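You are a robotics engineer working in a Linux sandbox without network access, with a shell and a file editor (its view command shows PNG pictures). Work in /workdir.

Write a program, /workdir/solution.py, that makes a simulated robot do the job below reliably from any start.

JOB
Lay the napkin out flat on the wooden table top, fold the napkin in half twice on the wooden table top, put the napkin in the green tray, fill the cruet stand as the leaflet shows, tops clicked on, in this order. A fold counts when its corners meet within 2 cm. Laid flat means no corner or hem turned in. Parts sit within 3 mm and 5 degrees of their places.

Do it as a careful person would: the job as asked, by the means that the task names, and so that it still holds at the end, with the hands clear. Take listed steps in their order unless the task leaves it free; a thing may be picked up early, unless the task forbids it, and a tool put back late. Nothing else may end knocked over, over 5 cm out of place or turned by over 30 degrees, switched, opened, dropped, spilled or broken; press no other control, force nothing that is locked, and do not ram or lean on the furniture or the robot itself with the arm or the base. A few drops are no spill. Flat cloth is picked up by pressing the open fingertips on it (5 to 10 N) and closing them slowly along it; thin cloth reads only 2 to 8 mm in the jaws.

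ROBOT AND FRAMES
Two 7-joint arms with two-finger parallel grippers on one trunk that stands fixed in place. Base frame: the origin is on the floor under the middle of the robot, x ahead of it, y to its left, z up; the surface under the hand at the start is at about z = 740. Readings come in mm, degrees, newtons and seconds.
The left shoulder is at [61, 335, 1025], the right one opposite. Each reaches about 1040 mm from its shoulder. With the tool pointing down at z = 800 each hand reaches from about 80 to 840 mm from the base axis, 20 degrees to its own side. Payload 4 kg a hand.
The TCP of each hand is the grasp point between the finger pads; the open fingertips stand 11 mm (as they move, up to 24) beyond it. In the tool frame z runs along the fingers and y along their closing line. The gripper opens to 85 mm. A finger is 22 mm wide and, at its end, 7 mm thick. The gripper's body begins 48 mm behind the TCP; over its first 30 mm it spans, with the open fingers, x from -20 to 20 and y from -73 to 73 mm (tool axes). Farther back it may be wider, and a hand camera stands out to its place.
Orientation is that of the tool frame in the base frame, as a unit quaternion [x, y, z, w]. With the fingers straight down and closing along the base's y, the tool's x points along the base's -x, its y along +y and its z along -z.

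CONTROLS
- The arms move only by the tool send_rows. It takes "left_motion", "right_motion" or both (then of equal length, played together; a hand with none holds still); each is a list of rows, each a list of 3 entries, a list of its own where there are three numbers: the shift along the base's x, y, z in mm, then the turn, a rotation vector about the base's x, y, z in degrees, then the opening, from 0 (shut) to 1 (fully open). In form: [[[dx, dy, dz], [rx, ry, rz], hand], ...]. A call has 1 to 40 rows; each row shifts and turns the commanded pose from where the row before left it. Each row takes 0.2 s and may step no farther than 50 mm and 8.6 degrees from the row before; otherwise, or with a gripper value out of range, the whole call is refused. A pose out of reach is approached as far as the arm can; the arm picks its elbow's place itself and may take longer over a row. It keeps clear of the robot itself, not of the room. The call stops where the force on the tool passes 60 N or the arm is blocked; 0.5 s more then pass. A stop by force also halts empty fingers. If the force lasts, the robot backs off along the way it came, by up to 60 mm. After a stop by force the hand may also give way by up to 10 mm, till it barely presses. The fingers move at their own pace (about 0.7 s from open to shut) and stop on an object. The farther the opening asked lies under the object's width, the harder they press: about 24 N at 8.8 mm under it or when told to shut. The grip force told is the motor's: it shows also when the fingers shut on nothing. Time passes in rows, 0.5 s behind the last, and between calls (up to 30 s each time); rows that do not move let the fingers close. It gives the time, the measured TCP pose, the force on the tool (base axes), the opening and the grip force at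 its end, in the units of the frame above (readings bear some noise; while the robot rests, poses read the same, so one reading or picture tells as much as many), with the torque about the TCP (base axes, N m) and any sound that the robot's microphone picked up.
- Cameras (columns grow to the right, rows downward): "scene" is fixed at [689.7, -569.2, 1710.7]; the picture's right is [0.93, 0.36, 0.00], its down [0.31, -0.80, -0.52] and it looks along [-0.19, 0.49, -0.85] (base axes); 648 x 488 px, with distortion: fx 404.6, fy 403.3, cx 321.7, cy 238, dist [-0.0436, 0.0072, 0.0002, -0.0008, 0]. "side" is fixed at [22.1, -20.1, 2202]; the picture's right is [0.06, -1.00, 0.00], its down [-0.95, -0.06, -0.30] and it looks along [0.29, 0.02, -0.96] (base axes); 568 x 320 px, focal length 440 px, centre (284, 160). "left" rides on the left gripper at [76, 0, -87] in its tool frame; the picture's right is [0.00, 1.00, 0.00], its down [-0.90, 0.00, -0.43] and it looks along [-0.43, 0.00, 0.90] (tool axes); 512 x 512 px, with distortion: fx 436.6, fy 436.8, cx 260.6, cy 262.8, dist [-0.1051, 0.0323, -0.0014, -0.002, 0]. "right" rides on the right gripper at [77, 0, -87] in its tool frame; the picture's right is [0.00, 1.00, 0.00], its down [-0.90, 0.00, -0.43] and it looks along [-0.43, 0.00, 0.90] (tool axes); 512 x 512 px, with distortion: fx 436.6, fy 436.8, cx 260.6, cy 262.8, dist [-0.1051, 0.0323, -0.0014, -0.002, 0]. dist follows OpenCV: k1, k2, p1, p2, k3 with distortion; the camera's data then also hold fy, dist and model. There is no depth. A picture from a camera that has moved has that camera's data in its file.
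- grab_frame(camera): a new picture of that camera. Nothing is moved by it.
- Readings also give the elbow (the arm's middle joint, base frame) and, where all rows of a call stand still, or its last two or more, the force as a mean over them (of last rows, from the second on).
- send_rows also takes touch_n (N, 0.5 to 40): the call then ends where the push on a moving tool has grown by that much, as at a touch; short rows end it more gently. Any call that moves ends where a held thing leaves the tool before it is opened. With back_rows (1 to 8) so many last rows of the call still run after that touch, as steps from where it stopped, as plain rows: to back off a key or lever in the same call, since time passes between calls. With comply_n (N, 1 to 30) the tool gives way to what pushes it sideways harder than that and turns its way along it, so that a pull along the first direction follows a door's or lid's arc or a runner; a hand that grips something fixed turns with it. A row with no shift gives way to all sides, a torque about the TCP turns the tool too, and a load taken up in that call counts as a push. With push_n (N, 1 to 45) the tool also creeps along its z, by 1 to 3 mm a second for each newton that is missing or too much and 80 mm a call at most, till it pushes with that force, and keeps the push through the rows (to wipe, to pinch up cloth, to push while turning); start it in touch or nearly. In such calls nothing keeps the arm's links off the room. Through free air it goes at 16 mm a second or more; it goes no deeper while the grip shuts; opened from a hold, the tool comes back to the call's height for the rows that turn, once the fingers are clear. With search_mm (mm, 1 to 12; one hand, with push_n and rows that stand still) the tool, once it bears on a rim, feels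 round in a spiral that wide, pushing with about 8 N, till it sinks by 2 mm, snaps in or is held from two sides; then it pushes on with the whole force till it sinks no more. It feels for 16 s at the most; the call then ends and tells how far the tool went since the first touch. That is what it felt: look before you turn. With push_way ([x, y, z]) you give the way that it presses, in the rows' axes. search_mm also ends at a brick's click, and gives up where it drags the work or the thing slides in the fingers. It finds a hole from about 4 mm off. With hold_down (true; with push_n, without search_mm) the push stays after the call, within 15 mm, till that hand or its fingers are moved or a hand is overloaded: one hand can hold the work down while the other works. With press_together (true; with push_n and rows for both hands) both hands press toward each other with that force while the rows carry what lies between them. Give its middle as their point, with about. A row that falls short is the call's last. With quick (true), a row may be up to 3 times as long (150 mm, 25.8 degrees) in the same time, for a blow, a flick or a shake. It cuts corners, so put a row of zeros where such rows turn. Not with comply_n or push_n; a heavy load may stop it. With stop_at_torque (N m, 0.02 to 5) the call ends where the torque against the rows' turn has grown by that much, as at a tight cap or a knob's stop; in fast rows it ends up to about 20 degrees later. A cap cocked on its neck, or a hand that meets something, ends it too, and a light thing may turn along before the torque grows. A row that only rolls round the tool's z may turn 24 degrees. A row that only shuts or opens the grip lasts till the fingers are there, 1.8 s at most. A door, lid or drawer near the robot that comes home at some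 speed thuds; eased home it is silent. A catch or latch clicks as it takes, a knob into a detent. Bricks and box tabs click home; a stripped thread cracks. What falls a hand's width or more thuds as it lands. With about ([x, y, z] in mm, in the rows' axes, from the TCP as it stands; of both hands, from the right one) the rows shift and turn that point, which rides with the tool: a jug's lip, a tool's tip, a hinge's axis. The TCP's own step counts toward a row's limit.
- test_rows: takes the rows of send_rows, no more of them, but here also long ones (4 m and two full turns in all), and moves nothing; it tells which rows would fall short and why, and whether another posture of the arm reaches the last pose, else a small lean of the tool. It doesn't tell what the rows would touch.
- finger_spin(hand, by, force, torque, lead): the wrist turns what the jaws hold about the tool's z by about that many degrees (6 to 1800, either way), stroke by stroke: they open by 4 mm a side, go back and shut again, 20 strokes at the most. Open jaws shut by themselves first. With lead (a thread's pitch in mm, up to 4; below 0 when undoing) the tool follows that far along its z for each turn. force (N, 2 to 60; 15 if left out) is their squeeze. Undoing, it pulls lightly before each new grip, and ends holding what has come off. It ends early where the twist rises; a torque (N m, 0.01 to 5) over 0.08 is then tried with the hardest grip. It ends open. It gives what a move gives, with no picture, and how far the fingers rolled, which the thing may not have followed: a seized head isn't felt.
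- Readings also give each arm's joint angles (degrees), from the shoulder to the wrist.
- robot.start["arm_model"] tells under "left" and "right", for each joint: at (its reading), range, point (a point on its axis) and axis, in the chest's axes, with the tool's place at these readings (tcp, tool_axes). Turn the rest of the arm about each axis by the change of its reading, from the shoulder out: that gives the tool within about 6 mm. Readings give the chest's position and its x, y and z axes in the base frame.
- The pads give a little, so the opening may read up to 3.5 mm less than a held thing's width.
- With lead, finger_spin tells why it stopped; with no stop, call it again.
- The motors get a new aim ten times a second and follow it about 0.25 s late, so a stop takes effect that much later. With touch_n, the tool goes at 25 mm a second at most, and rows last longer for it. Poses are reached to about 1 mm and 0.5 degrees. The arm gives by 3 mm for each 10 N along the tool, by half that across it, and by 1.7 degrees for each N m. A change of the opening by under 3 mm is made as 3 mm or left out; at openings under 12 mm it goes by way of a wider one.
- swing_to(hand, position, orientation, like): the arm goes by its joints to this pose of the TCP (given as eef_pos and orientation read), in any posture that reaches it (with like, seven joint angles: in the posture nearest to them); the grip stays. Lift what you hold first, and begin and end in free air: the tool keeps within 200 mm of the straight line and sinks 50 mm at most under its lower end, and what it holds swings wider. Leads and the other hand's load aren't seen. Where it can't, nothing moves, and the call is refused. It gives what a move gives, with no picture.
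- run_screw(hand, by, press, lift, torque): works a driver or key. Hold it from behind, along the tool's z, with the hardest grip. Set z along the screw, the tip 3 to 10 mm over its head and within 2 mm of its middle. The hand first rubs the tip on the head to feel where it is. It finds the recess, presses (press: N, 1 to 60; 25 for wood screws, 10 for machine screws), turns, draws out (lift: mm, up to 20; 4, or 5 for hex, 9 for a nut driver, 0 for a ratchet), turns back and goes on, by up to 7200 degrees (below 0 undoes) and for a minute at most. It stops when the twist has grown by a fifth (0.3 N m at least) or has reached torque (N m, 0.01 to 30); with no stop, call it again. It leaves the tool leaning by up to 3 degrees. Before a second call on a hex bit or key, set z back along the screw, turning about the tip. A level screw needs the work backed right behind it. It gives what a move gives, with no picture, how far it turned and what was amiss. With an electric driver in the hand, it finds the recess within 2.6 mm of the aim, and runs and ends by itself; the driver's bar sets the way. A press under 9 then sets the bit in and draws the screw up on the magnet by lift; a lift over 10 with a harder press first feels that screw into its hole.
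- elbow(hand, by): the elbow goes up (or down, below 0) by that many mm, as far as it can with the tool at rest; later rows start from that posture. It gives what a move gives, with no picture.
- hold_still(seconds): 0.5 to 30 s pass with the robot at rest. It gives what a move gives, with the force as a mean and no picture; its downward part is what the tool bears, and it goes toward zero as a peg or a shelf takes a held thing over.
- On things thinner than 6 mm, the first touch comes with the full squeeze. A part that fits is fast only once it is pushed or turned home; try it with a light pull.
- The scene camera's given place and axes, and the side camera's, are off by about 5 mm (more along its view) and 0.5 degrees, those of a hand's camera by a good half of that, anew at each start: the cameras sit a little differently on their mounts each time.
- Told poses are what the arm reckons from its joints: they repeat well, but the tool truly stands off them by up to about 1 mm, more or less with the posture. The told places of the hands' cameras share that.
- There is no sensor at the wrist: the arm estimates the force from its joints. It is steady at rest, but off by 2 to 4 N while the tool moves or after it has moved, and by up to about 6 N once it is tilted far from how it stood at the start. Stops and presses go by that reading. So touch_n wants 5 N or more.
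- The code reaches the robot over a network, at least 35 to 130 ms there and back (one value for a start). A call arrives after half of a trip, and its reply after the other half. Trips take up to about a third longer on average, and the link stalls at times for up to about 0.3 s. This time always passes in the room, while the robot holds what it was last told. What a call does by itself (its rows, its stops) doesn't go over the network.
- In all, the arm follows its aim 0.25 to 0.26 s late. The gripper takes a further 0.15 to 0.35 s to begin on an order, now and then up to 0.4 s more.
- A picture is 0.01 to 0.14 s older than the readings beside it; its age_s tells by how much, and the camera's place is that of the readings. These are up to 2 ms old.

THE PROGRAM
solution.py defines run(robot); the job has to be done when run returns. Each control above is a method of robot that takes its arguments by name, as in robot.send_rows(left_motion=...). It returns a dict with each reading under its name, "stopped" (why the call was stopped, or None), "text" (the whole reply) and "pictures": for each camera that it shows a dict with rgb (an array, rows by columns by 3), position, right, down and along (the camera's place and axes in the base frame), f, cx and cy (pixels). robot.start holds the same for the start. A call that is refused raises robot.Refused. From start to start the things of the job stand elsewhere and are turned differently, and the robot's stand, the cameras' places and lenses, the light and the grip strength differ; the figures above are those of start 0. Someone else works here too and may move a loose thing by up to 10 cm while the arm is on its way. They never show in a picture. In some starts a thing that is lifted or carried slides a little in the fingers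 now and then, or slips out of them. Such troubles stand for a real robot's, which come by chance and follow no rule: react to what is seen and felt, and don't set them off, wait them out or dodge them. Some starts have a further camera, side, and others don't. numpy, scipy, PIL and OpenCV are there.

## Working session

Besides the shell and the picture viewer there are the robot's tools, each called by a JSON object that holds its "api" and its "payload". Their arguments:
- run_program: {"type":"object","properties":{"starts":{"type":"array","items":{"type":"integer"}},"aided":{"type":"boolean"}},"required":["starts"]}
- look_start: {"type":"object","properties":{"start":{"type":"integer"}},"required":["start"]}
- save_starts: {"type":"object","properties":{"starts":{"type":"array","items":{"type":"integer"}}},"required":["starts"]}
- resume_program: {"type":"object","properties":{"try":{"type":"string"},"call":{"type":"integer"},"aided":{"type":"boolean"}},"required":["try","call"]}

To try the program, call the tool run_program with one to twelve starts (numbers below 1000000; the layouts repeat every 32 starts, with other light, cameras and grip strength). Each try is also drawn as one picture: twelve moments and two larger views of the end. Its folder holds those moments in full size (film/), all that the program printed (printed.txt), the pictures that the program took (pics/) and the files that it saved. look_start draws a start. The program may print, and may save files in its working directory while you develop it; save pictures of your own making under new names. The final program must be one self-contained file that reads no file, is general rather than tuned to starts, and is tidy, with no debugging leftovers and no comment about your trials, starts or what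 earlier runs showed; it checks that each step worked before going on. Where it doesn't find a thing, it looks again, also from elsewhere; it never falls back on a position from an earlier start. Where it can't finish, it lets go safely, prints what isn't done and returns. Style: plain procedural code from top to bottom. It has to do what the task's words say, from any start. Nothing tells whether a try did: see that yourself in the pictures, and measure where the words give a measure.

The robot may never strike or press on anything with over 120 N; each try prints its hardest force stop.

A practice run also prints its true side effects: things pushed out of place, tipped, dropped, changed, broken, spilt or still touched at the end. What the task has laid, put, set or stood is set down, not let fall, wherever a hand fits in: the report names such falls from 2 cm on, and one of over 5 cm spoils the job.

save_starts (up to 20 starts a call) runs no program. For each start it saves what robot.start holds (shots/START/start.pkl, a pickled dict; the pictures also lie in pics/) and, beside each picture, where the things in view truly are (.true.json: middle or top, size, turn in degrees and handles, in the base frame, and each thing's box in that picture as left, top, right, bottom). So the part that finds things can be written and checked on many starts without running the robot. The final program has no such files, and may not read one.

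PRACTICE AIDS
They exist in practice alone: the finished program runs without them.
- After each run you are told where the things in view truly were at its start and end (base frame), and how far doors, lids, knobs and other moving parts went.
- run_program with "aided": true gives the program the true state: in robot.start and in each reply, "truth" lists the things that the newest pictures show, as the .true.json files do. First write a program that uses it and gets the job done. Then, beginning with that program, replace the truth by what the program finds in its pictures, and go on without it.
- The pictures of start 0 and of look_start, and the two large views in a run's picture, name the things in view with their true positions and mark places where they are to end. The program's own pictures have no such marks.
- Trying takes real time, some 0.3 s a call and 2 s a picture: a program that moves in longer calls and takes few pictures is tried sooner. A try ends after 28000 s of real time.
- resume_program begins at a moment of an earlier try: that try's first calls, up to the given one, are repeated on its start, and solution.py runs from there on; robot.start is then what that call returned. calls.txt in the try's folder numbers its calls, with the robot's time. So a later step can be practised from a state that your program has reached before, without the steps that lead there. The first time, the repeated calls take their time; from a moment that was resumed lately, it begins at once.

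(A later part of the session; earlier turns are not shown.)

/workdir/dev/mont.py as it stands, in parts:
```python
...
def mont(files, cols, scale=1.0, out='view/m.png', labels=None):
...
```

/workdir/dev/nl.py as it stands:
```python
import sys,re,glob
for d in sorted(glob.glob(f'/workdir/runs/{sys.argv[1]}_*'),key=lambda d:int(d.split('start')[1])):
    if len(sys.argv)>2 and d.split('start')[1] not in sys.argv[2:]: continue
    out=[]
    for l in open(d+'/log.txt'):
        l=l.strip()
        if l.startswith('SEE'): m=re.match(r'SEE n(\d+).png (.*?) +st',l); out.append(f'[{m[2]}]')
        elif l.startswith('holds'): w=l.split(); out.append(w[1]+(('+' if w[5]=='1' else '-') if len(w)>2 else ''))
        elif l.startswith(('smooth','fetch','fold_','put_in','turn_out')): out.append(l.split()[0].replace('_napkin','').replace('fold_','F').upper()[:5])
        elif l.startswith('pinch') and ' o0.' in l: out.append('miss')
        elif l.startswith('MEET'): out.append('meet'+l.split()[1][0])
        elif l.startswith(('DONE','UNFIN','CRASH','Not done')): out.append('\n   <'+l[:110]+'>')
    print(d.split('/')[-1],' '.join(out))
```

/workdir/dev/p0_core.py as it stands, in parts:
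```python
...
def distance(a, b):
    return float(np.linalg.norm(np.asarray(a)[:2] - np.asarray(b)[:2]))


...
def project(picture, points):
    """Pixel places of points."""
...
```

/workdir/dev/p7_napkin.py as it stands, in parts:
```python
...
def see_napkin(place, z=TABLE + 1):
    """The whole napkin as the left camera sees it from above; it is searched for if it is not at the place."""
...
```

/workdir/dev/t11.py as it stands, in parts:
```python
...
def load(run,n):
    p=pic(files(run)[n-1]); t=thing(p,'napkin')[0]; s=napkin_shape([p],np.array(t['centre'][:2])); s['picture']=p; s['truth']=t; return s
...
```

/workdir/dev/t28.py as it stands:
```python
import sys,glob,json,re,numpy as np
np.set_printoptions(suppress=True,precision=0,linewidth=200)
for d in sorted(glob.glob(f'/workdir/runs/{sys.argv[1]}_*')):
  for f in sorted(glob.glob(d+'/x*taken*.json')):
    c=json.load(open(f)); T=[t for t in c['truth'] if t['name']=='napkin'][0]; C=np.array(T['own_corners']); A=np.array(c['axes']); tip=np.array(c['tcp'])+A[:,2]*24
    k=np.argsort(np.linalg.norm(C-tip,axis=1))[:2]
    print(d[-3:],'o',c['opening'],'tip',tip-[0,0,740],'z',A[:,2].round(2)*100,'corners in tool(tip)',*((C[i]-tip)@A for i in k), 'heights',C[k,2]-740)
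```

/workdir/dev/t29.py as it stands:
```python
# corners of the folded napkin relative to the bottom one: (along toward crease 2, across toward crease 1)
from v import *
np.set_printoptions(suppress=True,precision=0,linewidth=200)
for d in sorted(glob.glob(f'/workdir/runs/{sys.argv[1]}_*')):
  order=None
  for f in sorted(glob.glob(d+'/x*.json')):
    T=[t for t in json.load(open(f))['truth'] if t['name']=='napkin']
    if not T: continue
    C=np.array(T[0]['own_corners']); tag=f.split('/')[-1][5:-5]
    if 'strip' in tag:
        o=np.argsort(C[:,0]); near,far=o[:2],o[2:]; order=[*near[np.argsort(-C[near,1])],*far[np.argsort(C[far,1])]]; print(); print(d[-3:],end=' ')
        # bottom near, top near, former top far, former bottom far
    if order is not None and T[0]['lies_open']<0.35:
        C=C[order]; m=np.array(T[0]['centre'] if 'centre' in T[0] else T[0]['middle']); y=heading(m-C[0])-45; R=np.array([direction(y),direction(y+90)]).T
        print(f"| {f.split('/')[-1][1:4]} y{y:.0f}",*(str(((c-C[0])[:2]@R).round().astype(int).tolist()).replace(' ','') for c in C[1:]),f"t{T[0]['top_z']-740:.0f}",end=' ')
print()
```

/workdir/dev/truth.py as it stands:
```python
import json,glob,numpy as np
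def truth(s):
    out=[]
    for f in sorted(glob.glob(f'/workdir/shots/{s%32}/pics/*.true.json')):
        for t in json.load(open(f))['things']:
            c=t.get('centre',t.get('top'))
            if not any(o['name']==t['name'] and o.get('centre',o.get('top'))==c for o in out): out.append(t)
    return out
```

```bash
cd /workdir; cat dev/labbase.py; cat dev/lab.sh; cat dev/p1_look.py
```

```text
FIX={128:[(475,-275,0),(421,302,-1),(702,-42,0)],130:[(425,-425,0),(332,219,0),(657,-259,-2)],133:[(475,-325,0),(379,282,-3),(690,-160,3)],134:[(475,-375,0),(388,253,11),(712,-111,-7)],136:[(525,-325,0),(442,267,-5),(719,-80,0)],138:[(425,-375,0),(328,274,8),(649,-172,2)],140:[(525,-275,0),(417,305,-6),(710,-58,0)],142:[(475,-375,0),(385,245,-17),(693,-130,-2)],149:[(525,-325,0),(458,308,2),(764,-84,12)],152:[(575,-425,0),(472,190,0),(776,-175,-1)],155:[(425,-425,0),(353,199,-6),(638,-195,-4)]}
FIX[194]=FIX[130]; FIX[192]=FIX[128]; FIX[216]=FIX[152]; FIX[197]=FIX[133]; FIX[204]=FIX[140]; FIX[206]=FIX[142]
PLY={134: [3, 2, 1, 0], 136: [3, 2, 1, 0], 138: [3, 2, 1, 0], 149: [3, 2, 1, 0]}
def own():
    return np.array(true_of('napkin')[0]['own_corners'])
def tips(tag,cams=('scene',)):
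    for c in cams: X['tag']=tag+'-'+c; state['robot'].grab_frame(camera=c)
    if not true_of('napkin'): return log('  TIP',tag,'unseen')
    C=own(); out=[]
    for h in HANDS:
        A=orientation(h); t=position(h)+A[:,2]*FINGERS; k=X.setdefault('k'+h,int(np.argmin(np.linalg.norm(C-t,axis=1))))
        o=A[:,1]*np.sign(A[:,1]@(t-position(HANDS[h=='left']))); f=np.cross(o,UP)*SIDE[h]; d=C[k]-t
        out.append(f"{h[0]}{k} out {d@o:.0f} fwd {d@f:.0f} up {d[2]:.0f} z{t[2]-740:.0f} o{opening(h)} |")
    log('  TIP',tag,X['file'][:4],*out)
def ply(tag,cams=('scene',)):
    for c in cams: X['tag']=tag+'-'+c; state['robot'].grab_frame(camera=c)
    if not true_of('napkin'): return log('  PLY',tag,'unseen')
    C=own()[X['ply']]; m=C[1]*[1,1,0]+[0,0,740]
    log('  PLY',tag,X['file'][:4],'B',m[:2].round(),*(f"{n}{(c-m).round().astype(int).tolist()}".replace(' ','') for n,c in zip('ABCD',C)),'max',round(max(distance(a,b) for a in C for b in C)),[opening(h) for h in HANDS])
def run(robot):
    resumed(robot,*FIX[START]); state['dropped']=[]; X['ply']=PLY.get(START); guarded(job)
    print(''.join(l for l in open('log.txt') if not l.startswith('    ')))

def strip():
    c=as_rectangle(S:=see_napkin(work_middle()+[0,60]))[0]; closed,loose=(hem_middle(S['picture'],*c[p]) for p in([2,3],[0,1])); ply('strip')
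    return closed,loose,unit(closed-loose),heading(closed-loose),np.array([work_middle()[0],c.mean(0)[1]])
def xp(hand,tip,yaw,pitch,width,force=8,away=0):
    pose=tip_pose(hand,at_height(tip,TABLE),yaw,-pitch,fingers=fingertip_reach(width)+.7)
    if come_over({hand:(pose[0]-pose[1][:,2]*40+at_height(direction(yaw)*away,0),pose[1])},width,15):
        move(hand,pose[0]-pose[1][:,2]*18,pose[1],speed=15); ply('over',(hand,)); pinch_up({hand:pose},width,force=force); ply('pinched',(hand,))
    else: log('  no way')
def finish(left,right,turns,middle,lag=0,hang=135):
    centre,span,angle=(left+right)/2,distance(left,right),heading(left-right); start,end=middle-[165,0],middle+[110,0]
    follow(route([pair_at(centre,TABLE+60,angle,span,turns,lag=lag),pair_at(centre-[30,0],TABLE+170,angle,span,turns,lag=lag)],20))
    follow(route([pair_at(start,TABLE+170,90,span*1.015,turns,lag=lag)],25)); ply('hang2',('right','scene'))
    lay_down(start,end,TABLE,hang,90,span*1.015,turns,lag=lag); ply('laid2',('right',))
    clear_off(); s=see_napkin(middle+[35,0]); ply('FOLDED'); return s
def snap(tag,cams=('scene','left','right')):
    for c in cams: X['tag']=tag+'-'+c; state['robot'].grab_frame(camera=c)
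    if not true_of('napkin'): return log('  AT',tag,'unseen')
    log('  AT',tag,X['file'][:4],*(f"{n}{(c-[0,0,740]).round().astype(int).tolist()}".replace(' ','') for n,c in zip('ABCD',own()[X['ply']])),*(f"{h[0]}{(position(h)+orientation(h)[:,2]*24-[0,0,740]).round().astype(int).tolist()}o{opening(h)}".replace(' ','') for h in HANDS),f"gap {gap_between({h:(position(h),orientation(h)) for h in HANDS},20):.0f} c{X['calls']}")
def cs(a): return direction(a)
def tip(h): return position(h)+orientation(h)[:,2]*24
def at_tip(p,yaw,lean): A=tool_axes(yaw,lean); return np.asarray(p,float)-A[:,2]*24,A
def intool(h,k):
    return ((own()[X['ply']][k]-tip(h))@orientation(h)).round().tolist()
def hook(name,f):
    g=globals()[name]
    def h(*a,**k): f('pre',*a); r=g(*a,**k); f('post',*a); return r
    globals()[name]=h
def drag(hand,hold,facing,points,trail=125,flip=180,pitch=0,cams=('scene','left')):
    here=at_height(hold,6); out=[]
    for p in points:
        p=np.array(p,float); n=int(np.linalg.norm(p-here)/14)+1; step=(p-here)/n; L=[]
        for i in range(n):
            here=here+step; facing+=np.degrees(step[:2]@direction(facing+90)/trail)
            L.append({hand:tip_pose(hand,here+UP*TABLE,facing-flip,pitch)})
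        follow(route(L,20)); snap(f'drag{facing:.0f}',cams)

def quick(steps,hands=HANDS):
    return send({f"{h}_motion":[[list(map(float,d)),[0.,0.,0.],state['grip'][h]/85] for d in steps] for h in hands},quick=True)

def corner_geo(S,k):
    c=as_rectangle(S)[0]; d=unit(c[k]-c[k-2]); L=S['outline'][np.linalg.norm(S['outline']-c[k],axis=1)<70]
    L=on_level(S['picture'],project(S['picture'],np.c_[L,0*L[:,0]+741]),748)[:,:2]
    n=L[np.abs((L-c[k])@direction(heading(d)+90))<12]; return c[k],d,c[k]+d*((n-c[k])@d).max()
def rolled(pivot,yaw,d,roll,w,z=0):
    A=tool_axes(yaw,d*roll); o=A[:,1]*np.sign(A[:2,1]@d)
    return at_height(pivot,TABLE+z)+o*(w/2+7)-A[:,2]*fingertip_reach(w),A
def rel(tag,k,ref,d,cams=('left',)):
    for c in cams: X['tag']=tag+'-'+c; state['robot'].grab_frame(camera=c)
    if not true_of('napkin'): return log('  REL',tag,'unseen')
    t=own()[k]; log('  REL',tag,X['file'][:4],f"out {(t[:2]-ref)@d:.0f} side {(t[:2]-ref)@direction(heading(d)+90):.0f} z {t[2]-740:.0f} top {true_of('napkin')[0]['top_z']-740:.0f}",[opening(h) for h in HANDS],reading(cams[0] if cams[0] in HANDS else 'left','contact_force').round(),f"c{X['calls']}")
def timed(hand,poses,widths,**o):
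    m=rows_along({hand:poses})
    for r,w in zip(m[hand+'_motion'],widths): r[2]=float(w)/85
    state['grip'][hand]=float(widths[-1]); return send(m,**o)
def nose(p,z,yaw,d,lean,w):
    "pose with the outer finger's inner tip edge at p, z above the table; fingers point inward by lean"
    A=tool_axes(yaw,-d*lean); o=A[:,1]*np.sign(A[:2,1]@d)
    return at_height(p,TABLE+z)-o*w/2-A[:,2]*fingertip_reach(w),A
def path(hand,f,pts,step=5):
    P=np.array(pts,float); out=[]
    for a,b in zip(P,P[1:]):
        n=int(np.linalg.norm(b-a)/step)+1; out+=[f(*(a+(b-a)*i/n)) for i in range(1,n+1)]
    return follow({hand:out})
def set_up(c,d,s,z,mid):
    hand='left' if c[1]>mid[1] else 'right'; other=HANDS[hand=='left']; best=[]
    for y1 in (90,-90):
        for y2 in range(0,360,30):
            P={hand:tip_pose(hand,at_height(c+d*s,TABLE+z),heading(d)+y1,fingers=24.4),other:tip_pose(other,at_height(mid,TABLE+6),y2,fingers=24.4)}
            Q={**P,hand:tip_pose(hand,at_height(c-d*85,TABLE+z),heading(d)+y1,fingers=24.4)}
            best.append((sum(strain(h,P[h],0)+abs(wrap(yaw_and_lean(P[h][1])[0]-bearing(h,P[h][0])))/90 for h in P)+max(50-gap_between(Q,0),0)/4,len(best),heading(d)+y1,P))
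    cost,_,yaw,P=min(best); log('  setup',hand,round(cost,1),round(yaw),come_over(P,0,35)); follow(path_to(P,10))
    set_grip([other],[0]*6,push_n=14,hold_down=True)
    return hand,other,lambda s,z:tip_pose(hand,at_height(c+d*s,TABLE+z),yaw,fingers=24.4)
def crease():
    S=see_napkin(work_middle()+[0,40]); c=as_rectangle(S)[0]; k=int(np.argmax((c+np.roll(c,-1,axis=0))[:,1])); a,b=c[k],c[(k+1)%4]
    return (a+b)/2,direction(heading(b-a)-90)
def press(hand,p,yaw,w,lean=(0,0),n=6):
    A=tool_axes(yaw,lean); pose=(at_height(p,TABLE+5+11*abs(A[2,0]))-A[:,2]*fingertip_reach(w),A)
    log('  press',hand,come_over({hand:pose},w,40)); move(hand,*pose,speed=10); set_grip([hand],[w]*5,push_n=n)
def along_carry(off,inset,w,pitch=12,z=60,reopen=True):
    m,d=crease(); ply('start'); side=direction(heading(d)+90); p=m-d*inset+side*off; T=state['tray']; a=wrap(T['yaw'],90)+90
    ok=pinch({'left':tip_pose('left',at_height(p,TABLE+3),heading(d)-180,fingers=fingertip_reach(w))},w); snap('pinched',('left',))
    end=T['foot'][:2]+direction(a)*(78-inset)+direction(a+90)*off
    P=lambda s,z,l: {'left':leaning('left',at_height(p+(end-p)*s,TABLE+z),heading(d)-180+(a-heading(d))*s,d*l)}
    follow(route([P(.05,z-15,pitch/2),P(.15,z,pitch),P(.45,z,pitch)],14)); snap('sled',('left','scene'))
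    follow(route([P(.75,z,pitch),P(1,12,0)],14)); snap('down',('left',))
    if reopen: set_grip(['left'],[0]*3,push_n=5); set_grip(['left'],np.linspace(13,w,6),push_n=5)
    else: set_grip(['left'],[13,25])
    withdraw('left',80); see_napkin(T['foot'][:2],TABLE+9); ply('TRAY')
def to_diagonal():
    m,d=crease(); T=state['tray']; ahead=wrap(T['yaw'],90)+122; goal=T['foot'][:2]-direction(ahead)*275
    press('left',m-d*80,0,85); move('left',at_height(goal,position('left')[2]),tool_axes(ahead-45-heading(d)),speed=12,push_n=6); shift(['left'],UP*60,25); log('call',X['calls'])
def corner_carry(first,inset,w,skew=0,z=60,back=0,reopen=True,goal=None):
    T=state['tray']; sq=wrap(T['yaw'],90); S=see_napkin(T['foot'][:2]-direction(sq+122)*275); ply('start'); c=as_rectangle(S)[0]
    P=min(c,key=lambda q:distance(q,T['foot'])); ahead=heading(P-c.mean(0)); u=direction(ahead-135-skew); v=direction(ahead+135)
    p=P+v*inset+u*(first+w); yaw=heading(u)-90
    pinch({'left':tip_pose('left',at_height(p-u*w/2,TABLE+3),yaw,fingers=fingertip_reach(w))},w,u); snap('pinched',('left',))
    turned=sq+131-ahead; end=T['foot'][:2]+(turn([0,0,turned])@at_height(p-c.mean(0),0))[:2]+direction(sq+135)*8
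    Q=lambda s,z,l: {'left':leaning('left',at_height(p+(end-p)*s,TABLE+z),yaw+turned*s,-direction(ahead)*l)}
    follow(route([Q(.06,z-15,back/2),Q(.2,z,back),Q(.45,z,back)],14)); snap('sled',('left',))
    follow(route([Q(.72,z,back)],14)); snap('rim',('left',))
    follow(route([Q(1,12,0)],14)); snap('down',('left',))
    if reopen: set_grip(['left'],[0]*3,push_n=5); slide_fingers({'left':-direction(heading(u)+turned)},np.linspace(13,w,5),5)
    else: set_grip(['left'],[13,25])
    withdraw('left',80); see_napkin(T['foot'][:2],TABLE+9); ply('TRAY')
def along2(off,inset,w,still=1.0,pitch=12,z=75):
    m,d=crease(); ply('start'); side=direction(heading(d)+90); p0=m-d*inset+side*off; T=state['tray']; a=wrap(T['yaw'],90)+90
    ok=pinch({'left':tip_pose('left',at_height(p0,TABLE+3),heading(d)-180,fingers=fingertip_reach(w))},w,-side*still); snap('pinched',('left',))
    off-=still*w/2; p=m-d*inset+side*off; end=T['foot'][:2]+direction(a)*(78-inset)+direction(a+90)*off
    P=lambda s,z,l: {'left':leaning('left',at_height(p+(end-p)*s,TABLE+z),heading(d)-180+(a-heading(d))*s,d*l)}
    follow(route([P(.07,z-20,pitch/2),P(.18,z,pitch),P(.45,z,pitch)],14)); snap('sled',('left',))
    follow(route([P(.7,z,pitch),P(1,12,0)],14)); snap('down',('left',))
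    set_grip(['left'],[0]*3,push_n=5); slide_fingers({'left':direction(a+90)*still},np.linspace(13,w,6),5)
    withdraw('left',80); see_napkin(T['foot'][:2],TABLE+9); ply('TRAY')
def loose_first():
    m,d=crease(); T=state['tray']; ahead=wrap(T['yaw'],90)+122; goal=T['foot'][:2]-direction(ahead)*275; turn_by=ahead-(heading(d)-135)
    press('left',m-d*80,-turn_by+60,85); move('left',at_height(goal,position('left')[2]),tool_axes(60),speed=12,push_n=6); shift(['left'],UP*60,25); log('call',X['calls'])
def loose_carry(first,w,shut,z=80,back=0,comb=12):
    T=state['tray']; sq=wrap(T['yaw'],90); S=see_napkin(T['foot'][:2]-direction(sq+122)*275); ply('start'); c=as_rectangle(S)[0]
    L=min(c,key=lambda q:distance(q,T['foot'])); ahead=heading(L-c.mean(0)); u=direction(ahead); p=L-u*(first+w); yaw=ahead-90
    pose=tip_pose('left',at_height(p+u*w/2,TABLE+3),yaw,fingers=fingertip_reach(w)); come_over({'left':pose},w,50); move('left',*pose,speed=8)
    set_grip(['left'],[w]*5,push_n=8); slide_fingers({'left':-u},list(np.linspace(w,shut,9)[1:])+[shut],7); snap('pinched',('left',))
    p=p+u*shut/2; turned=sq+135-ahead; end=T['foot'][:2]+(turn([0,0,turned])@at_height(p-c.mean(0),0))[:2]+direction(sq+135)*4; e=direction(sq+135)
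    Q=lambda s,z,l,b=0: {'left':leaning('left',at_height(p+(end-p)*s-e*b,TABLE+z),yaw+turned*s,-direction(ahead)*l)}
    follow(route([Q(.04,z-30,back/2)],14)); snap('lifted',('left',))
    follow(route([Q(.15,z,back),Q(.5,z,back)],14)); snap('sled',('left',))
    follow(route([Q(.8,z,back),Q(1,40,0,-comb),Q(1,13,0)],14)); snap('down',('left',))
    set_grip(['left'],[shut]*3,push_n=6); slide_fingers({'left':e},np.linspace(shut+9,w,8),6); snap('opened',('left',))
    withdraw('left',80); see_napkin(T['foot'][:2],TABLE+9); ply('TRAY')
#!/bin/bash
# lab.sh START 'python body of job()'
cd /workdir; (cat dev/labbase.py; echo "START=$1"; echo "def job():"; echo "$2" | sed 's/^/    /') > dev/x7.py; dev/build.sh x7


# ---------------------------------------------------------------- pictures

# Tints are the logs of red over green and of green over blue; colours are ranges of tint, less the wood's.
WOOD_TINT = np.array([0.38, 0.47])
COLOURS = {"oil cruet": ((-9, -0.5), (0.0, 9)), "vinegar cruet": ((-0.15, 9), (-9, -0.6)),
           "cheese shaker": ((-0.25, 0.3), (0.6, 9)), "chili shaker": ((0.55, 9), (-0.5, 0.3)),
           "grey": ((-0.55, -0.12), (-0.6, -0.15)), "tray": ((-9, -0.38), (-0.55, -0.05)),
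           "stand": ((-0.17, 0.15), (-0.45, -0.13)), "red": ((0.22, 9), (-0.7, -0.05)), "cloth": ((-0.42, 9), (-0.8, -0.15))}


def blurred(layer, sigma):
    return cv2.GaussianBlur(layer, (0, 0), sigma)


def disc(size):
    return cv2.getStructuringElement(cv2.MORPH_ELLIPSE, (int(size) | 1, int(size) | 1))


def edge_field(logs):
    """Edges as vectors at twice their angle, of a length that levels off at one."""
    across, down = (cv2.Sobel(logs, cv2.CV_32F, *order, scale=1 / 8) for order in ((1, 0), (0, 1)))
    field = np.dstack([(down ** 2 - across ** 2).mean(2), (-2 * across * down).mean(2)])
    length = np.linalg.norm(field, axis=2, keepdims=True) + 1e-9
    return field / np.sqrt(length) / (np.sqrt(length) + 0.05)


def finger_mask(picture, point, axes, width):
    mask = np.zeros(picture["rgb"].shape[:2], np.uint8)
    for side in (1, -1):
        corners = [(x, side * (width / 2 + y), fingertip_reach(width) - back)
                   for half, ys, back in ((13, (-2, 10), -2), (14, (-2, 22), 36), (20, (-8, 40), 60))
                   for x in (half, -half) for y in ys]
        outline = cv2.convexHull(project(picture, point + np.array(corners) @ axes.T).astype(np.int32))
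        cv2.fillConvexPoly(mask, outline, 1)
    return mask > 0


def prepared(picture, hand, point, axes, width):
    """Adds to a picture its colours as told from the table's wood, its edges and its dark spots."""
    picture = {key: np.array(value, float) if isinstance(value, list) else value for key, value in picture.items()}
    logs = np.log(blurred(picture["rgb"].astype(np.float32), 0.8) + 6)
    tint = logs[..., :2] - logs[..., 1:]
    picture.update(light=logs.mean(2), edges=edge_field(logs))
    if hand not in state["cameras"]:
        wood = np.linalg.norm(tint - WOOD_TINT, axis=2) < 0.3
        state["cameras"][hand] = {"wood": np.median(tint[wood], axis=0), "shift": mount_shift(picture, point, axes, width)}
    picture["position"] = picture["position"] + axes @ state["cameras"][hand]["shift"]
    picture["tint"] = tint - state["cameras"][hand]["wood"]
    picture["clear"] = (~finger_mask(picture, point, axes, width)).astype(np.float32)
    return picture


def look(hand):
    picture = state["robot"].grab_frame(camera=hand)["pictures"][hand]
    return prepared(picture, hand, position(hand), orientation(hand), opening(hand))


def sample(layer, pixels):
    """A layer's values at pixel places; zero outside the picture."""
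    flat = pixels.reshape(-1, 2).astype(np.float32)
    rows = np.resize(flat, (len(flat) // 1024 + 1, 1024, 2))
    values = cv2.remap(layer, rows, None, cv2.INTER_LINEAR)
    return values.reshape(-1, *layer.shape[2:])[:len(flat)].reshape(*pixels.shape[:-1], *layer.shape[2:])


def edge_match(picture, points, tangents, sigma):
    """How well the picture has edges that run along the tangents at the points."""
    pixels = project(picture, points)
    run = project(picture, points + tangents) - pixels
    angle = 2 * np.arctan2(run[..., 1], run[..., 0])
    field = sample(softened(picture, "edges", sigma), pixels)
    return field[..., 0] * np.cos(angle) + field[..., 1] * np.sin(angle)


def step_up(values, level, width):
    return np.clip((values - level) / width + 0.5, 0, 1)


def cue(picture, name):
    """How much each pixel shows a colour, a small hole or something black, from 0 to 1."""
    light = picture["light"]
    per_mm = picture["f"] / (picture["position"][2] - TABLE)
    if name == "checks":
        return cv2.morphologyEx(cue(picture, "red"), cv2.MORPH_CLOSE, np.ones((int(26 * per_mm) | 1,) * 2))
    if name == "redness":
        return step_up(picture["tint"][..., 0], 0.1, 0.8)
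    if name == "paleness":
        return -picture["tint"][..., 1]
    if name == "hole":
        xx, yy, xy = (cv2.Sobel(blurred(light, per_mm), cv2.CV_32F, *order, scale=0.25) for order in ((2, 0), (0, 2), (1, 1)))
        return step_up(((xx + yy) / 2 - np.hypot((xx - yy) / 2, xy)) * (per_mm ** 2 + 1), 0.08, 0.12)
    if name == "black":
        around = cv2.morphologyEx(light, cv2.MORPH_CLOSE, np.ones((int(45 * per_mm) | 1,) * 2))
        return step_up(around - light, 0.6, 1.0) * step_up(-np.abs(picture["tint"][..., 0] + 0.3), -0.2, 0.15)
    bounds = [step_up(picture["tint"][..., index], low, 0.14) * step_up(-picture["tint"][..., index], -high, 0.14)
              for index, (low, high) in enumerate(COLOURS[name])]
    return bounds[0] * bounds[1]


def softened(picture, name, sigma):
    if (name, sigma) not in picture:
        layer = picture[name] if name in picture else cue(picture, name)
        picture[name, sigma] = blurred(layer, sigma)
    return picture[name, sigma]


def best_fit(score, guesses, spread):
    """The values, from the guesses on, that score best, and their score. The pictures sharpen as it goes."""
    random, values, spread = np.random.default_rng(0), np.array(guesses, float), np.array(spread, float)
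    for sigma in (2.0, 2.0, 2.0, 1.0, 1.0, 1.0, 1.0, 1.0, 1.0):
        marks = score(values, sigma)
        best = values[np.argsort(-marks)[:12]]
        values = np.vstack([best, np.repeat(best, 14, axis=0) + random.normal(size=(14 * len(best), len(spread))) * spread])
        spread = spread * 0.66
    return best[0], float(marks.max())


def mount_shift(picture, point, axes, width):
    """How far the camera sits from its told place, in the tool frame, judged by where it sees the fingertips."""
    tip, half = fingertip_reach(width), width / 2
    marks = [((x, half, tip), (0, -0.7, 0.7)) for x in np.linspace(-9, 6, 8)]
    marks += [((-11, half, tip - back), (-0.7, -0.7, 0)) for back in np.linspace(4, 24, 8)]
    marks += [((8, half + y, tip), (0.7, 0, 0.7)) for y in np.linspace(2, 5, 8)]
    points, outward = np.concatenate([marks, np.array(marks) * [1, -1, 1]]).transpose(1, 0, 2)

    def score(shifts, sigma):
        inside, outside = (sample(softened(picture, "light", sigma),
                                  project(picture, point + (points + side * sigma * outward - shifts[:, None]) @ axes.T))
                           for side in (-0.4, 0.4))
        return np.tanh(np.exp(outside - inside) / 3 - 1 / 3).mean(1)

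    return best_fit(score, np.mgrid[-8:9:2, -8:9:2, -8:9:4].reshape(3, -1).T, [1.5, 1.5, 2.0])[0]
```

```bash
cd /workdir; python3 dev/t28.py 071; cd dev; python3 t29.py 071; cd ..; python3 dev/nl.py 071; ls runs/071_start480 | head -80; cat dev/mont.py
```

```text
480 o 2.3 tip [587.   3.  35.] z [-22.  36. -91.] corners in tool(tip) [19.  1. -4.] [19.  1. -9.] heights [30. 35.]
482 o 2.4 tip [ 577. -115.   34.] z [-21.  36. -91.] corners in tool(tip) [ 14.  -0. -11.] [ 16.   1. -11.] heights [38. 37.]
484 o 2.0 tip [579.  -4.  34.] z [-22.  36. -91.] corners in tool(tip) [19.  1. -1.] [20.  0. -3.] heights [27. 29.]
485 o 2.4 tip [585. -36.  33.] z [-22.  36. -91.] corners in tool(tip) [13. -0.  4.] [ 20.  -1. -12.] heights [24. 36.]
487 o 2.3 tip [ 662. -184.   32.] z [-21.  36. -91.] corners in tool(tip) [20.  0. -6.] [ 22.   0. -10.] heights [29. 32.]
494 o 1.5 tip [587. -87.  34.] z [-21.  36. -91.] corners in tool(tip) [16.  3.  5.] [18.  1.  4.] heights [23. 23.]
496 o 1.6 tip [609. -33.  34.] z [-22.  37. -90.] corners in tool(tip) [23. -0. -7.] [15. 22. 18.] heights [31. 12.]
498 o 2.3 tip [ 540. -130.   33.] z [-21.  37. -91.] corners in tool(tip) [3. 1. 3.] [ 21.  -0. -11.] heights [29. 34.]
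504 o 2.0 tip [ 663. -128.   33.] z [-22.  36. -91.] corners in tool(tip) [ 19.  -1. -11.] [11. 21. 11.] heights [35. 18.]

480 | 025 y4 [-3,-3] [-3,-3] [-1,-4] t14 | 026 y4 [-3,-3] [-3,-3] [-1,-4] t14 | 027 y4 [-3,-3] [-3,-3] [-1,-4] t14 | 028 y74 [-3,-3] [-3,-3] [-1,-4] t13 | 029 y87 [0,0] [1,22] [4,26] t24 
482 | 042 y-0 [0,-5] [1,-10] [5,-11] t16 | 043 y-0 [0,-5] [1,-10] [5,-11] t16 | 044 y-0 [0,-5] [1,-10] [5,-11] t16 | 045 y37 [0,-4] [4,-5] [39,-18] t33 | 046 y71 [2,5] [4,9] [33,-7] t37 
484 | 023 y3 [-1,-2] [8,-8] [10,-10] t12 | 024 y3 [-1,-2] [8,-8] [10,-10] t12 | 025 y3 [-1,-2] [8,-8] [10,-10] t12 | 026 y45 [-1,-2] [6,-8] [27,-20] t19 | 027 y81 [-1,-1] [6,-4] [24,-12] t25 
485 | 028 y2 [-14,-4] [1,-11] [-4,-15] t16 | 029 y2 [-14,-4] [1,-11] [-4,-15] t16 | 030 y2 [-14,-4] [1,-11] [-4,-15] t16 | 031 y55 [-14,-4] [1,-10] [11,-19] t18 | 032 y78 [-9,2] [4,2] [13,1] t34 
487 | 018 y6 [-7,-3] [-12,-5] [-11,-8] t16 | 019 y6 [-7,-3] [-12,-5] [-11,-8] t16 | 020 y6 [-7,-3] [-12,-5] [-11,-8] t16 | 021 y54 [-7,-3] [-5,-4] [12,-15] t19 | 022 y78 [0,0] [2,4] [22,-6] t28 
494 | 021 y6 [-4,-1] [51,98] [2,-5] t19 | 022 y6 [-4,-1] [51,98] [2,-5] t19 | 023 y6 [-4,-1] [51,98] [2,-5] t19 | 024 y57 [-3,-2] [50,98] [9,-6] t20 | 025 y79 [-1,1] [50,101] [27,7] t32 
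496 | 032 y2 [-3,-5] [99,119] [1,-13] t18 | 033 y2 [-3,-5] [99,119] [1,-13] t18 | 034 y2 [-3,-5] [99,119] [1,-13] t18 | 035 y68 [-3,-5] [98,122] [14,-15] t20 | 036 y80 [1,5] [104,127] [10,7] t25 
498 | 036 y-0 [-1,-4] [7,-13] [5,1] t16 | 037 y-0 [-1,-4] [7,-13] [5,1] t16 | 038 y-0 [-1,-4] [7,-13] [5,1] t16 | 039 y61 [-1,-3] [8,-13] [5,2] t16 | 040 y71 [-1,-3] [6,-9] [2,0] t38 
504 | 028 y7 [-4,-1] [120,134] [-7,-8] t22 | 029 y7 [-4,-1] [120,134] [-7,-8] t22 | 030 y7 [-4,-1] [120,134] [-7,-8] t22 | 031 y71 [-3,-2] [117,136] [1,-6] t20 | 032 y93 [-1,0] [115,136] [7,-3] t26 
071_start480 
   <DONE first_look t14 real 42> [0.32] [0.39] 
   <DONE clear_work_area t100 real 227> [0.39] CC+ [0.93] SMOOT [0.96] SMOOT [0.97] SMOOT [0.99] SMOOT FFIRS FSECO [0.26 gap 4] meetT [0.26 gap 4] [0.26 gap 4] PUT_I [0.28 gap 26] meetF 
   <DONE do_napkin t377 real 1011>
071_start482 
   <DONE first_look t14 real 41> [0.35] 
   <DONE clear_work_area t106 real 218> [0.35] Ca+ [0.84] SMOOT [0.92] TURN_ [0.94] SMOOT TURN_ [0.65] CC- [0.92] SMOOT [0.93] TURN_ [0.92] SMOOT [0.97] SMOOT SMOOT [0.97] FFIRS FSECO [0.27 gap 12] meetT [0.27 gap 12] [0.27 gap 43] PUT_I [0.26 gap 34] 
   <UNFINISHED do_napkin the napkin could not be folded neatly and put in the tray>
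071_start484 
   <DONE first_look t15 real 43> [0.28] 
   <DONE clear_work_area t76 real 162> [0.28] CC+ [0.66] CC- [0.95] SMOOT [0.97] TURN_ SMOOT [0.99] SMOOT SMOOT FFIRS FSECO [0.27 gap 14] meetT [0.27 gap 14] [0.28 gap 33] PUT_I [0.26 gap 27] meetF 
   <UNFINISHED do_napkin the napkin could not be folded neatly and put in the tray>
071_start485 
   <DONE first_look t13 real 40> [0.37] 
   <DONE clear_work_area t67 real 138> [0.37] Ca+ [0.85] CC- [0.91] SMOOT [0.93] TURN_ SMOOT [0.95] TURN_ [0.96] SMOOT SMOOT FFIRS FSECO [0.26 gap 17] meetT [0.26 gap 17] [0.27 gap 30] PUT_I [0.26 gap 22] 
   <UNFINISHED do_napkin the napkin could not be folded neatly and put in the tray>
071_start487 
   <DONE first_look t15 real 36> [0.36] 
   <DONE clear_work_area t68 real 135> [0.36] CC+ [0.92] SMOOT [0.98] SMOOT SMOOT SMOOT FFIRS FSECO [0.26 gap 13] meetT [0.26 gap 13] [0.28 gap 22] PUT_I [0.26 gap 22] meetF 
   <DONE do_napkin t304 real 859>
071_start492 
   <DONE first_look t14 real 40> [0.33] 
   <DONE clear_work_area t83 real 189> [0.33] CC+ [0.95] SMOOT [0.98] TURN_ [0.99] SMOOT [0.98] TURN_ [0.99] SMOOT [0.98] SMOOT [0.99] CC+ [0.95] SMOOT [0.96] TURN_ [0.97] SMOOT [0.98] TURN_ [0.97] SMOOT SMOOT [0.98] 
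   <UNFINISHED do_napkin time cap>
071_start494 
   <DONE first_look t13 real 38> [0.38] 
   <DONE clear_work_area t78 real 163> [0.38] CC+ [0.97] SMOOT [0.98] SMOOT [0.98] SMOOT SMOOT FFIRS FSECO [0.26 gaps 4,6] meetT [0.26 gaps 4,6] [0.27 gaps 3,11] PUT_I [0.27 gaps 1,28] meetT 
   <DONE do_napkin t307 real 841>
071_start496 
   <DONE first_look t14 real 41> [0.37] [0.39] [0.38] [0.38] 
   <DONE clear_work_area t144 real 328> [0.43] CC+ [0.96] SMOOT [0.97] TURN_ SMOOT [0.98] SMOOT SMOOT FFIRS FSECO [0.26 gaps 6,9] meetT [0.26 gaps 6,9] [0.27 gaps 6,20] PUT_I [0.26 gaps 5,9] 
   <UNFINISHED do_napkin the napkin could not be folded neatly and put in the tray>
071_start497 
   <DONE first_look t14 real 42> [0.34] 
   <DONE clear_work_area t83 real 181> [0.34] CC+ [0.96] SMOOT [0.97] SMOOT [0.98] SMOOT SMOOT FFIRS 
   <UNFINISHED do_napkin the napkin could not be folded neatly and put in the tray>
071_start498 
   <DONE first_look t15 real 42> [0.38] [0.45] [0.45] [0.47] 
   <DONE clear_work_area t152 real 344> [0.49] CC- [0.49] CC+ [0.86] SMOOT [0.96] SMOOT [0.96] SMOOT [0.98] SMOOT FFIRS FSECO [0.26 gap 15] meetT [0.26 gap 15] [0.27 gap 15] PUT_I [0.25 gap 11] meetT 
   <DONE do_napkin t476 real 1314>
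071_start504 
   <DONE first_look t15 real 40> [0.35] 
   <DONE clear_work_area t86 real 173> [0.35] CC+ [0.94] SMOOT TURN_ [0.89] SMOOT [0.89] TURN_ [0.88] CC+ [0.97] SMOOT SMOOT SMOOT SMOOT FFIRS FSECO [0.26 gaps 4,7] meetT [0.26 gaps 4,7] [0.26 gaps 4,6] PUT_I [0.25 gaps 1,8] meetF 
   <UNFINISHED do_napkin the napkin could not be folded neatly and put in the tray>
071_start507 
   <DONE first_look t14 real 40> [0.27] 
   <DONE clear_work_area t66 real 142> [0.28] CC+ [0.8] CC- [0.96] SMOOT [0.98] SMOOT [0.99] SMOOT SMOOT FFIRS 
   <UNFINISHED do_napkin the napkin could not be folded neatly and put in the tray>
calls.txt
film
film.png
h007.png
h012.png
h014.png
h016.png
h018.png
h020.png
joints.txt
log.txt
n007.png
n009.png
n012.png
n014.png
n016.png
n018.png
n020.png
n025.png
n027.png
n028.png
n029.png
pics
printed.txt
solution.py
x001_first_look.json
x001_first_look.png
x002_first_look.json
x002_first_look.png
x003_survey.json
x003_survey.png
x004_survey.json
x004_survey.png
x005_locate-oil-cruet.json
x005_locate-oil-cruet.png
x006_locate-cheese-shaker.json
x006_locate-cheese-shaker.png
x007_see_napkin.json
x007_see_napkin.png
x008_uncover_stand.json
x008_uncover_stand.png
x009_see_napkin.json
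x009_see_napkin.png
x010_locate_stand-0.json
x010_locate_stand-0.png
x011_locate_stand-0.json
x011_locate_stand-0.png
x012_see_napkin.json
x012_see_napkin.png
x013_.json
x013_.png
x014_see_napkin.json
x014_see_napkin.png
x015_.json
x015_.png
x016_see_napkin.json
x016_see_napkin.png
x017_.json
x017_.png
x018_see_napkin.json
x018_see_napkin.png
x019_.json
x019_.png
x020_see_napkin.json
x020_see_napkin.png
x021_.json
x021_.png
x022_fold_first-{}.json
x022_fold_first-{}.png
x023_strip-right.json
x023_strip-right.png
x024_taken-right.json
x024_taken-right.png
x025_see_napkin.json
x025_see_napkin.png
x026_locate_tray.json
x026_locate_tray.png
x027_see_napkin.json
x027_see_napkin.png
x028_see_napkin.json
import sys, cv2, numpy as np
def mont(files, cols, scale=1.0, out='view/m.png', labels=None):
    ims=[]
    for i,f in enumerate(files):
        im=cv2.imread(f) if isinstance(f,str) else f.copy()
        if im is None: im=np.zeros((100,100,3),np.uint8)
        if scale!=1: im=cv2.resize(im,None,fx=scale,fy=scale,interpolation=cv2.INTER_AREA if scale<1 else cv2.INTER_CUBIC)
        lab=labels[i] if labels else (f[-32:] if isinstance(f,str) else str(i))
        cv2.putText(im,str(lab),(3,14),0,0.45,(0,255,255),1)
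        ims.append(im)
    h=max(i.shape[0] for i in ims); w=max(i.shape[1] for i in ims)
    rows=(len(ims)+cols-1)//cols
    M=np.zeros((rows*h,cols*w,3),np.uint8)
    for i,im in enumerate(ims):
        M[(i//cols)*h:(i//cols)*h+im.shape[0],(i%cols)*w:(i%cols)*w+im.shape[1]]=im
    cv2.imwrite(out,M)
if __name__=='__main__':
    mont(sys.argv[4:],int(sys.argv[2]),float(sys.argv[3]),sys.argv[1])
```

```bash
cd /workdir; cat dev/v.py; cat > dev/t30.py <<'E'
from v import *
from mont import mont
import os
def fold_pics(run):
    for d in sorted(glob.glob(f'/workdir/runs/{run}_*')):
        last=None
        for f in sorted(glob.glob(d+'/x*see_napkin.json')):
            T=[t for t in json.load(open(f))['truth'] if t['name']=='napkin']
            if not T or T[0]['lies_open']>0.3: continue
            C=np.array(T[0]['own_corners']); D=sorted(distance(C[i],C[j]) for i in range(4) for j in range(i))
            if D[1]>60 or (last is not None and np.abs(C-last).max()<2): continue
            last=C; yield f,C,T[0]
if __name__=='__main__':
  ims=[];L=[]
  for f,C,T in fold_pics(sys.argv[1]):
    c=json.load(open(f)); p={k:np.array(v) if isinstance(v,list) and k!='truth' else v for k,v in c.items()}; rgb=cv2.imread(f[:-4]+'png')
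    mid=np.array(T['centre'][:2]); o=np.arange(-125,125,0.8); P=np.stack(np.meshgrid(mid[0]-o,mid[1]-o,[C[:,2].min()+3],indexing='ij'),-1)[:,:,0]
    im=cv2.remap(rgb,project(p,P).astype(np.float32),None,cv2.INTER_CUBIC)
    for q in C: cv2.circle(im,(int((mid[1]-q[1]+125)/.8),int((mid[0]-q[0]+125)/.8)),2,(255,0,0),-1)
    ims.append(im); L.append(f.split('start')[1][:8]+f" {max(distance(a,b) for a in C for b in C):.0f}")
  mont(ims,6,1,'/workdir/view/a.png',L); print(len(ims))
E
cd dev; python3 t30.py 071
```

```text
import glob,json,numpy as np,cv2,sys,time
src=''.join(open(f).read() for f in sorted(glob.glob('/workdir/dev/p[0-8]*.py')))
exec(src,globals())
RUNS=sorted({p.split('/')[-1] for p in glob.glob('/workdir/runs/020_*')},key=lambda r:int(r.split('start')[1]))
def raw(f):
    c=json.load(open(f[:-4]+'.json')); c['rgb']=cv2.imread(f)[:,:,::-1].copy(); return c
def pic(f,hand=None):
    c=raw(f); tr=c.pop('truth',None); hand=hand or c.get('hand') or ('left' if 'overL' in f or 'tray' in f else 'right')
    p=prepared(c,hand,np.array(c['tcp']),np.array(c['axes']),c['opening']); p['truth']=tr or []; p['file']=f; return p
def files(run,tag=''): return sorted(glob.glob(f'/workdir/runs/{run}/x*{tag}*.png'))
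def begin(run):
    state.clear(); state['cameras']={}
    return [pic(f) for f in files(run,'over')]
def thing(p,name): return [t for t in p['truth'] if t['name']==name]
def crop(p,centre,half=40,scale=4,marks=(),gain=1.0):
    u,v=project(p,centre); h=int(half); M=np.array([[scale,0,-(u-h)*scale],[0,scale,-(v-h)*scale]],float)
    im=cv2.warpAffine(np.clip(p['rgb'][:,:,::-1]*gain,0,255).astype(np.uint8),M,(2*h*scale,2*h*scale),flags=cv2.INTER_CUBIC)
    for pts,col in marks:
        for q in project(p,np.asarray(pts,float).reshape(-1,3)): cv2.circle(im,tuple(np.round(M@[*q,1]).astype(int).tolist()),1,col,-1)
    return im
from mont import mont
from truth import truth
np.set_printoptions(suppress=True,linewidth=170,precision=1)
def tr0(run,name): return [t for t in truth(int(run.split('start')[1])) if t['name']==name]
def fixtures(P):
    b=state['board']=find_patch(P,'grey',BOARD,748,np.array([500,-375]),160,[-4,0,4])
    state['tray']=find_patch(P,'tray',TRAY,760,b['foot'][:2]+[-80,610],120,range(-20,21,5)); state['leaflet']=find_leaflet(P)
27
```

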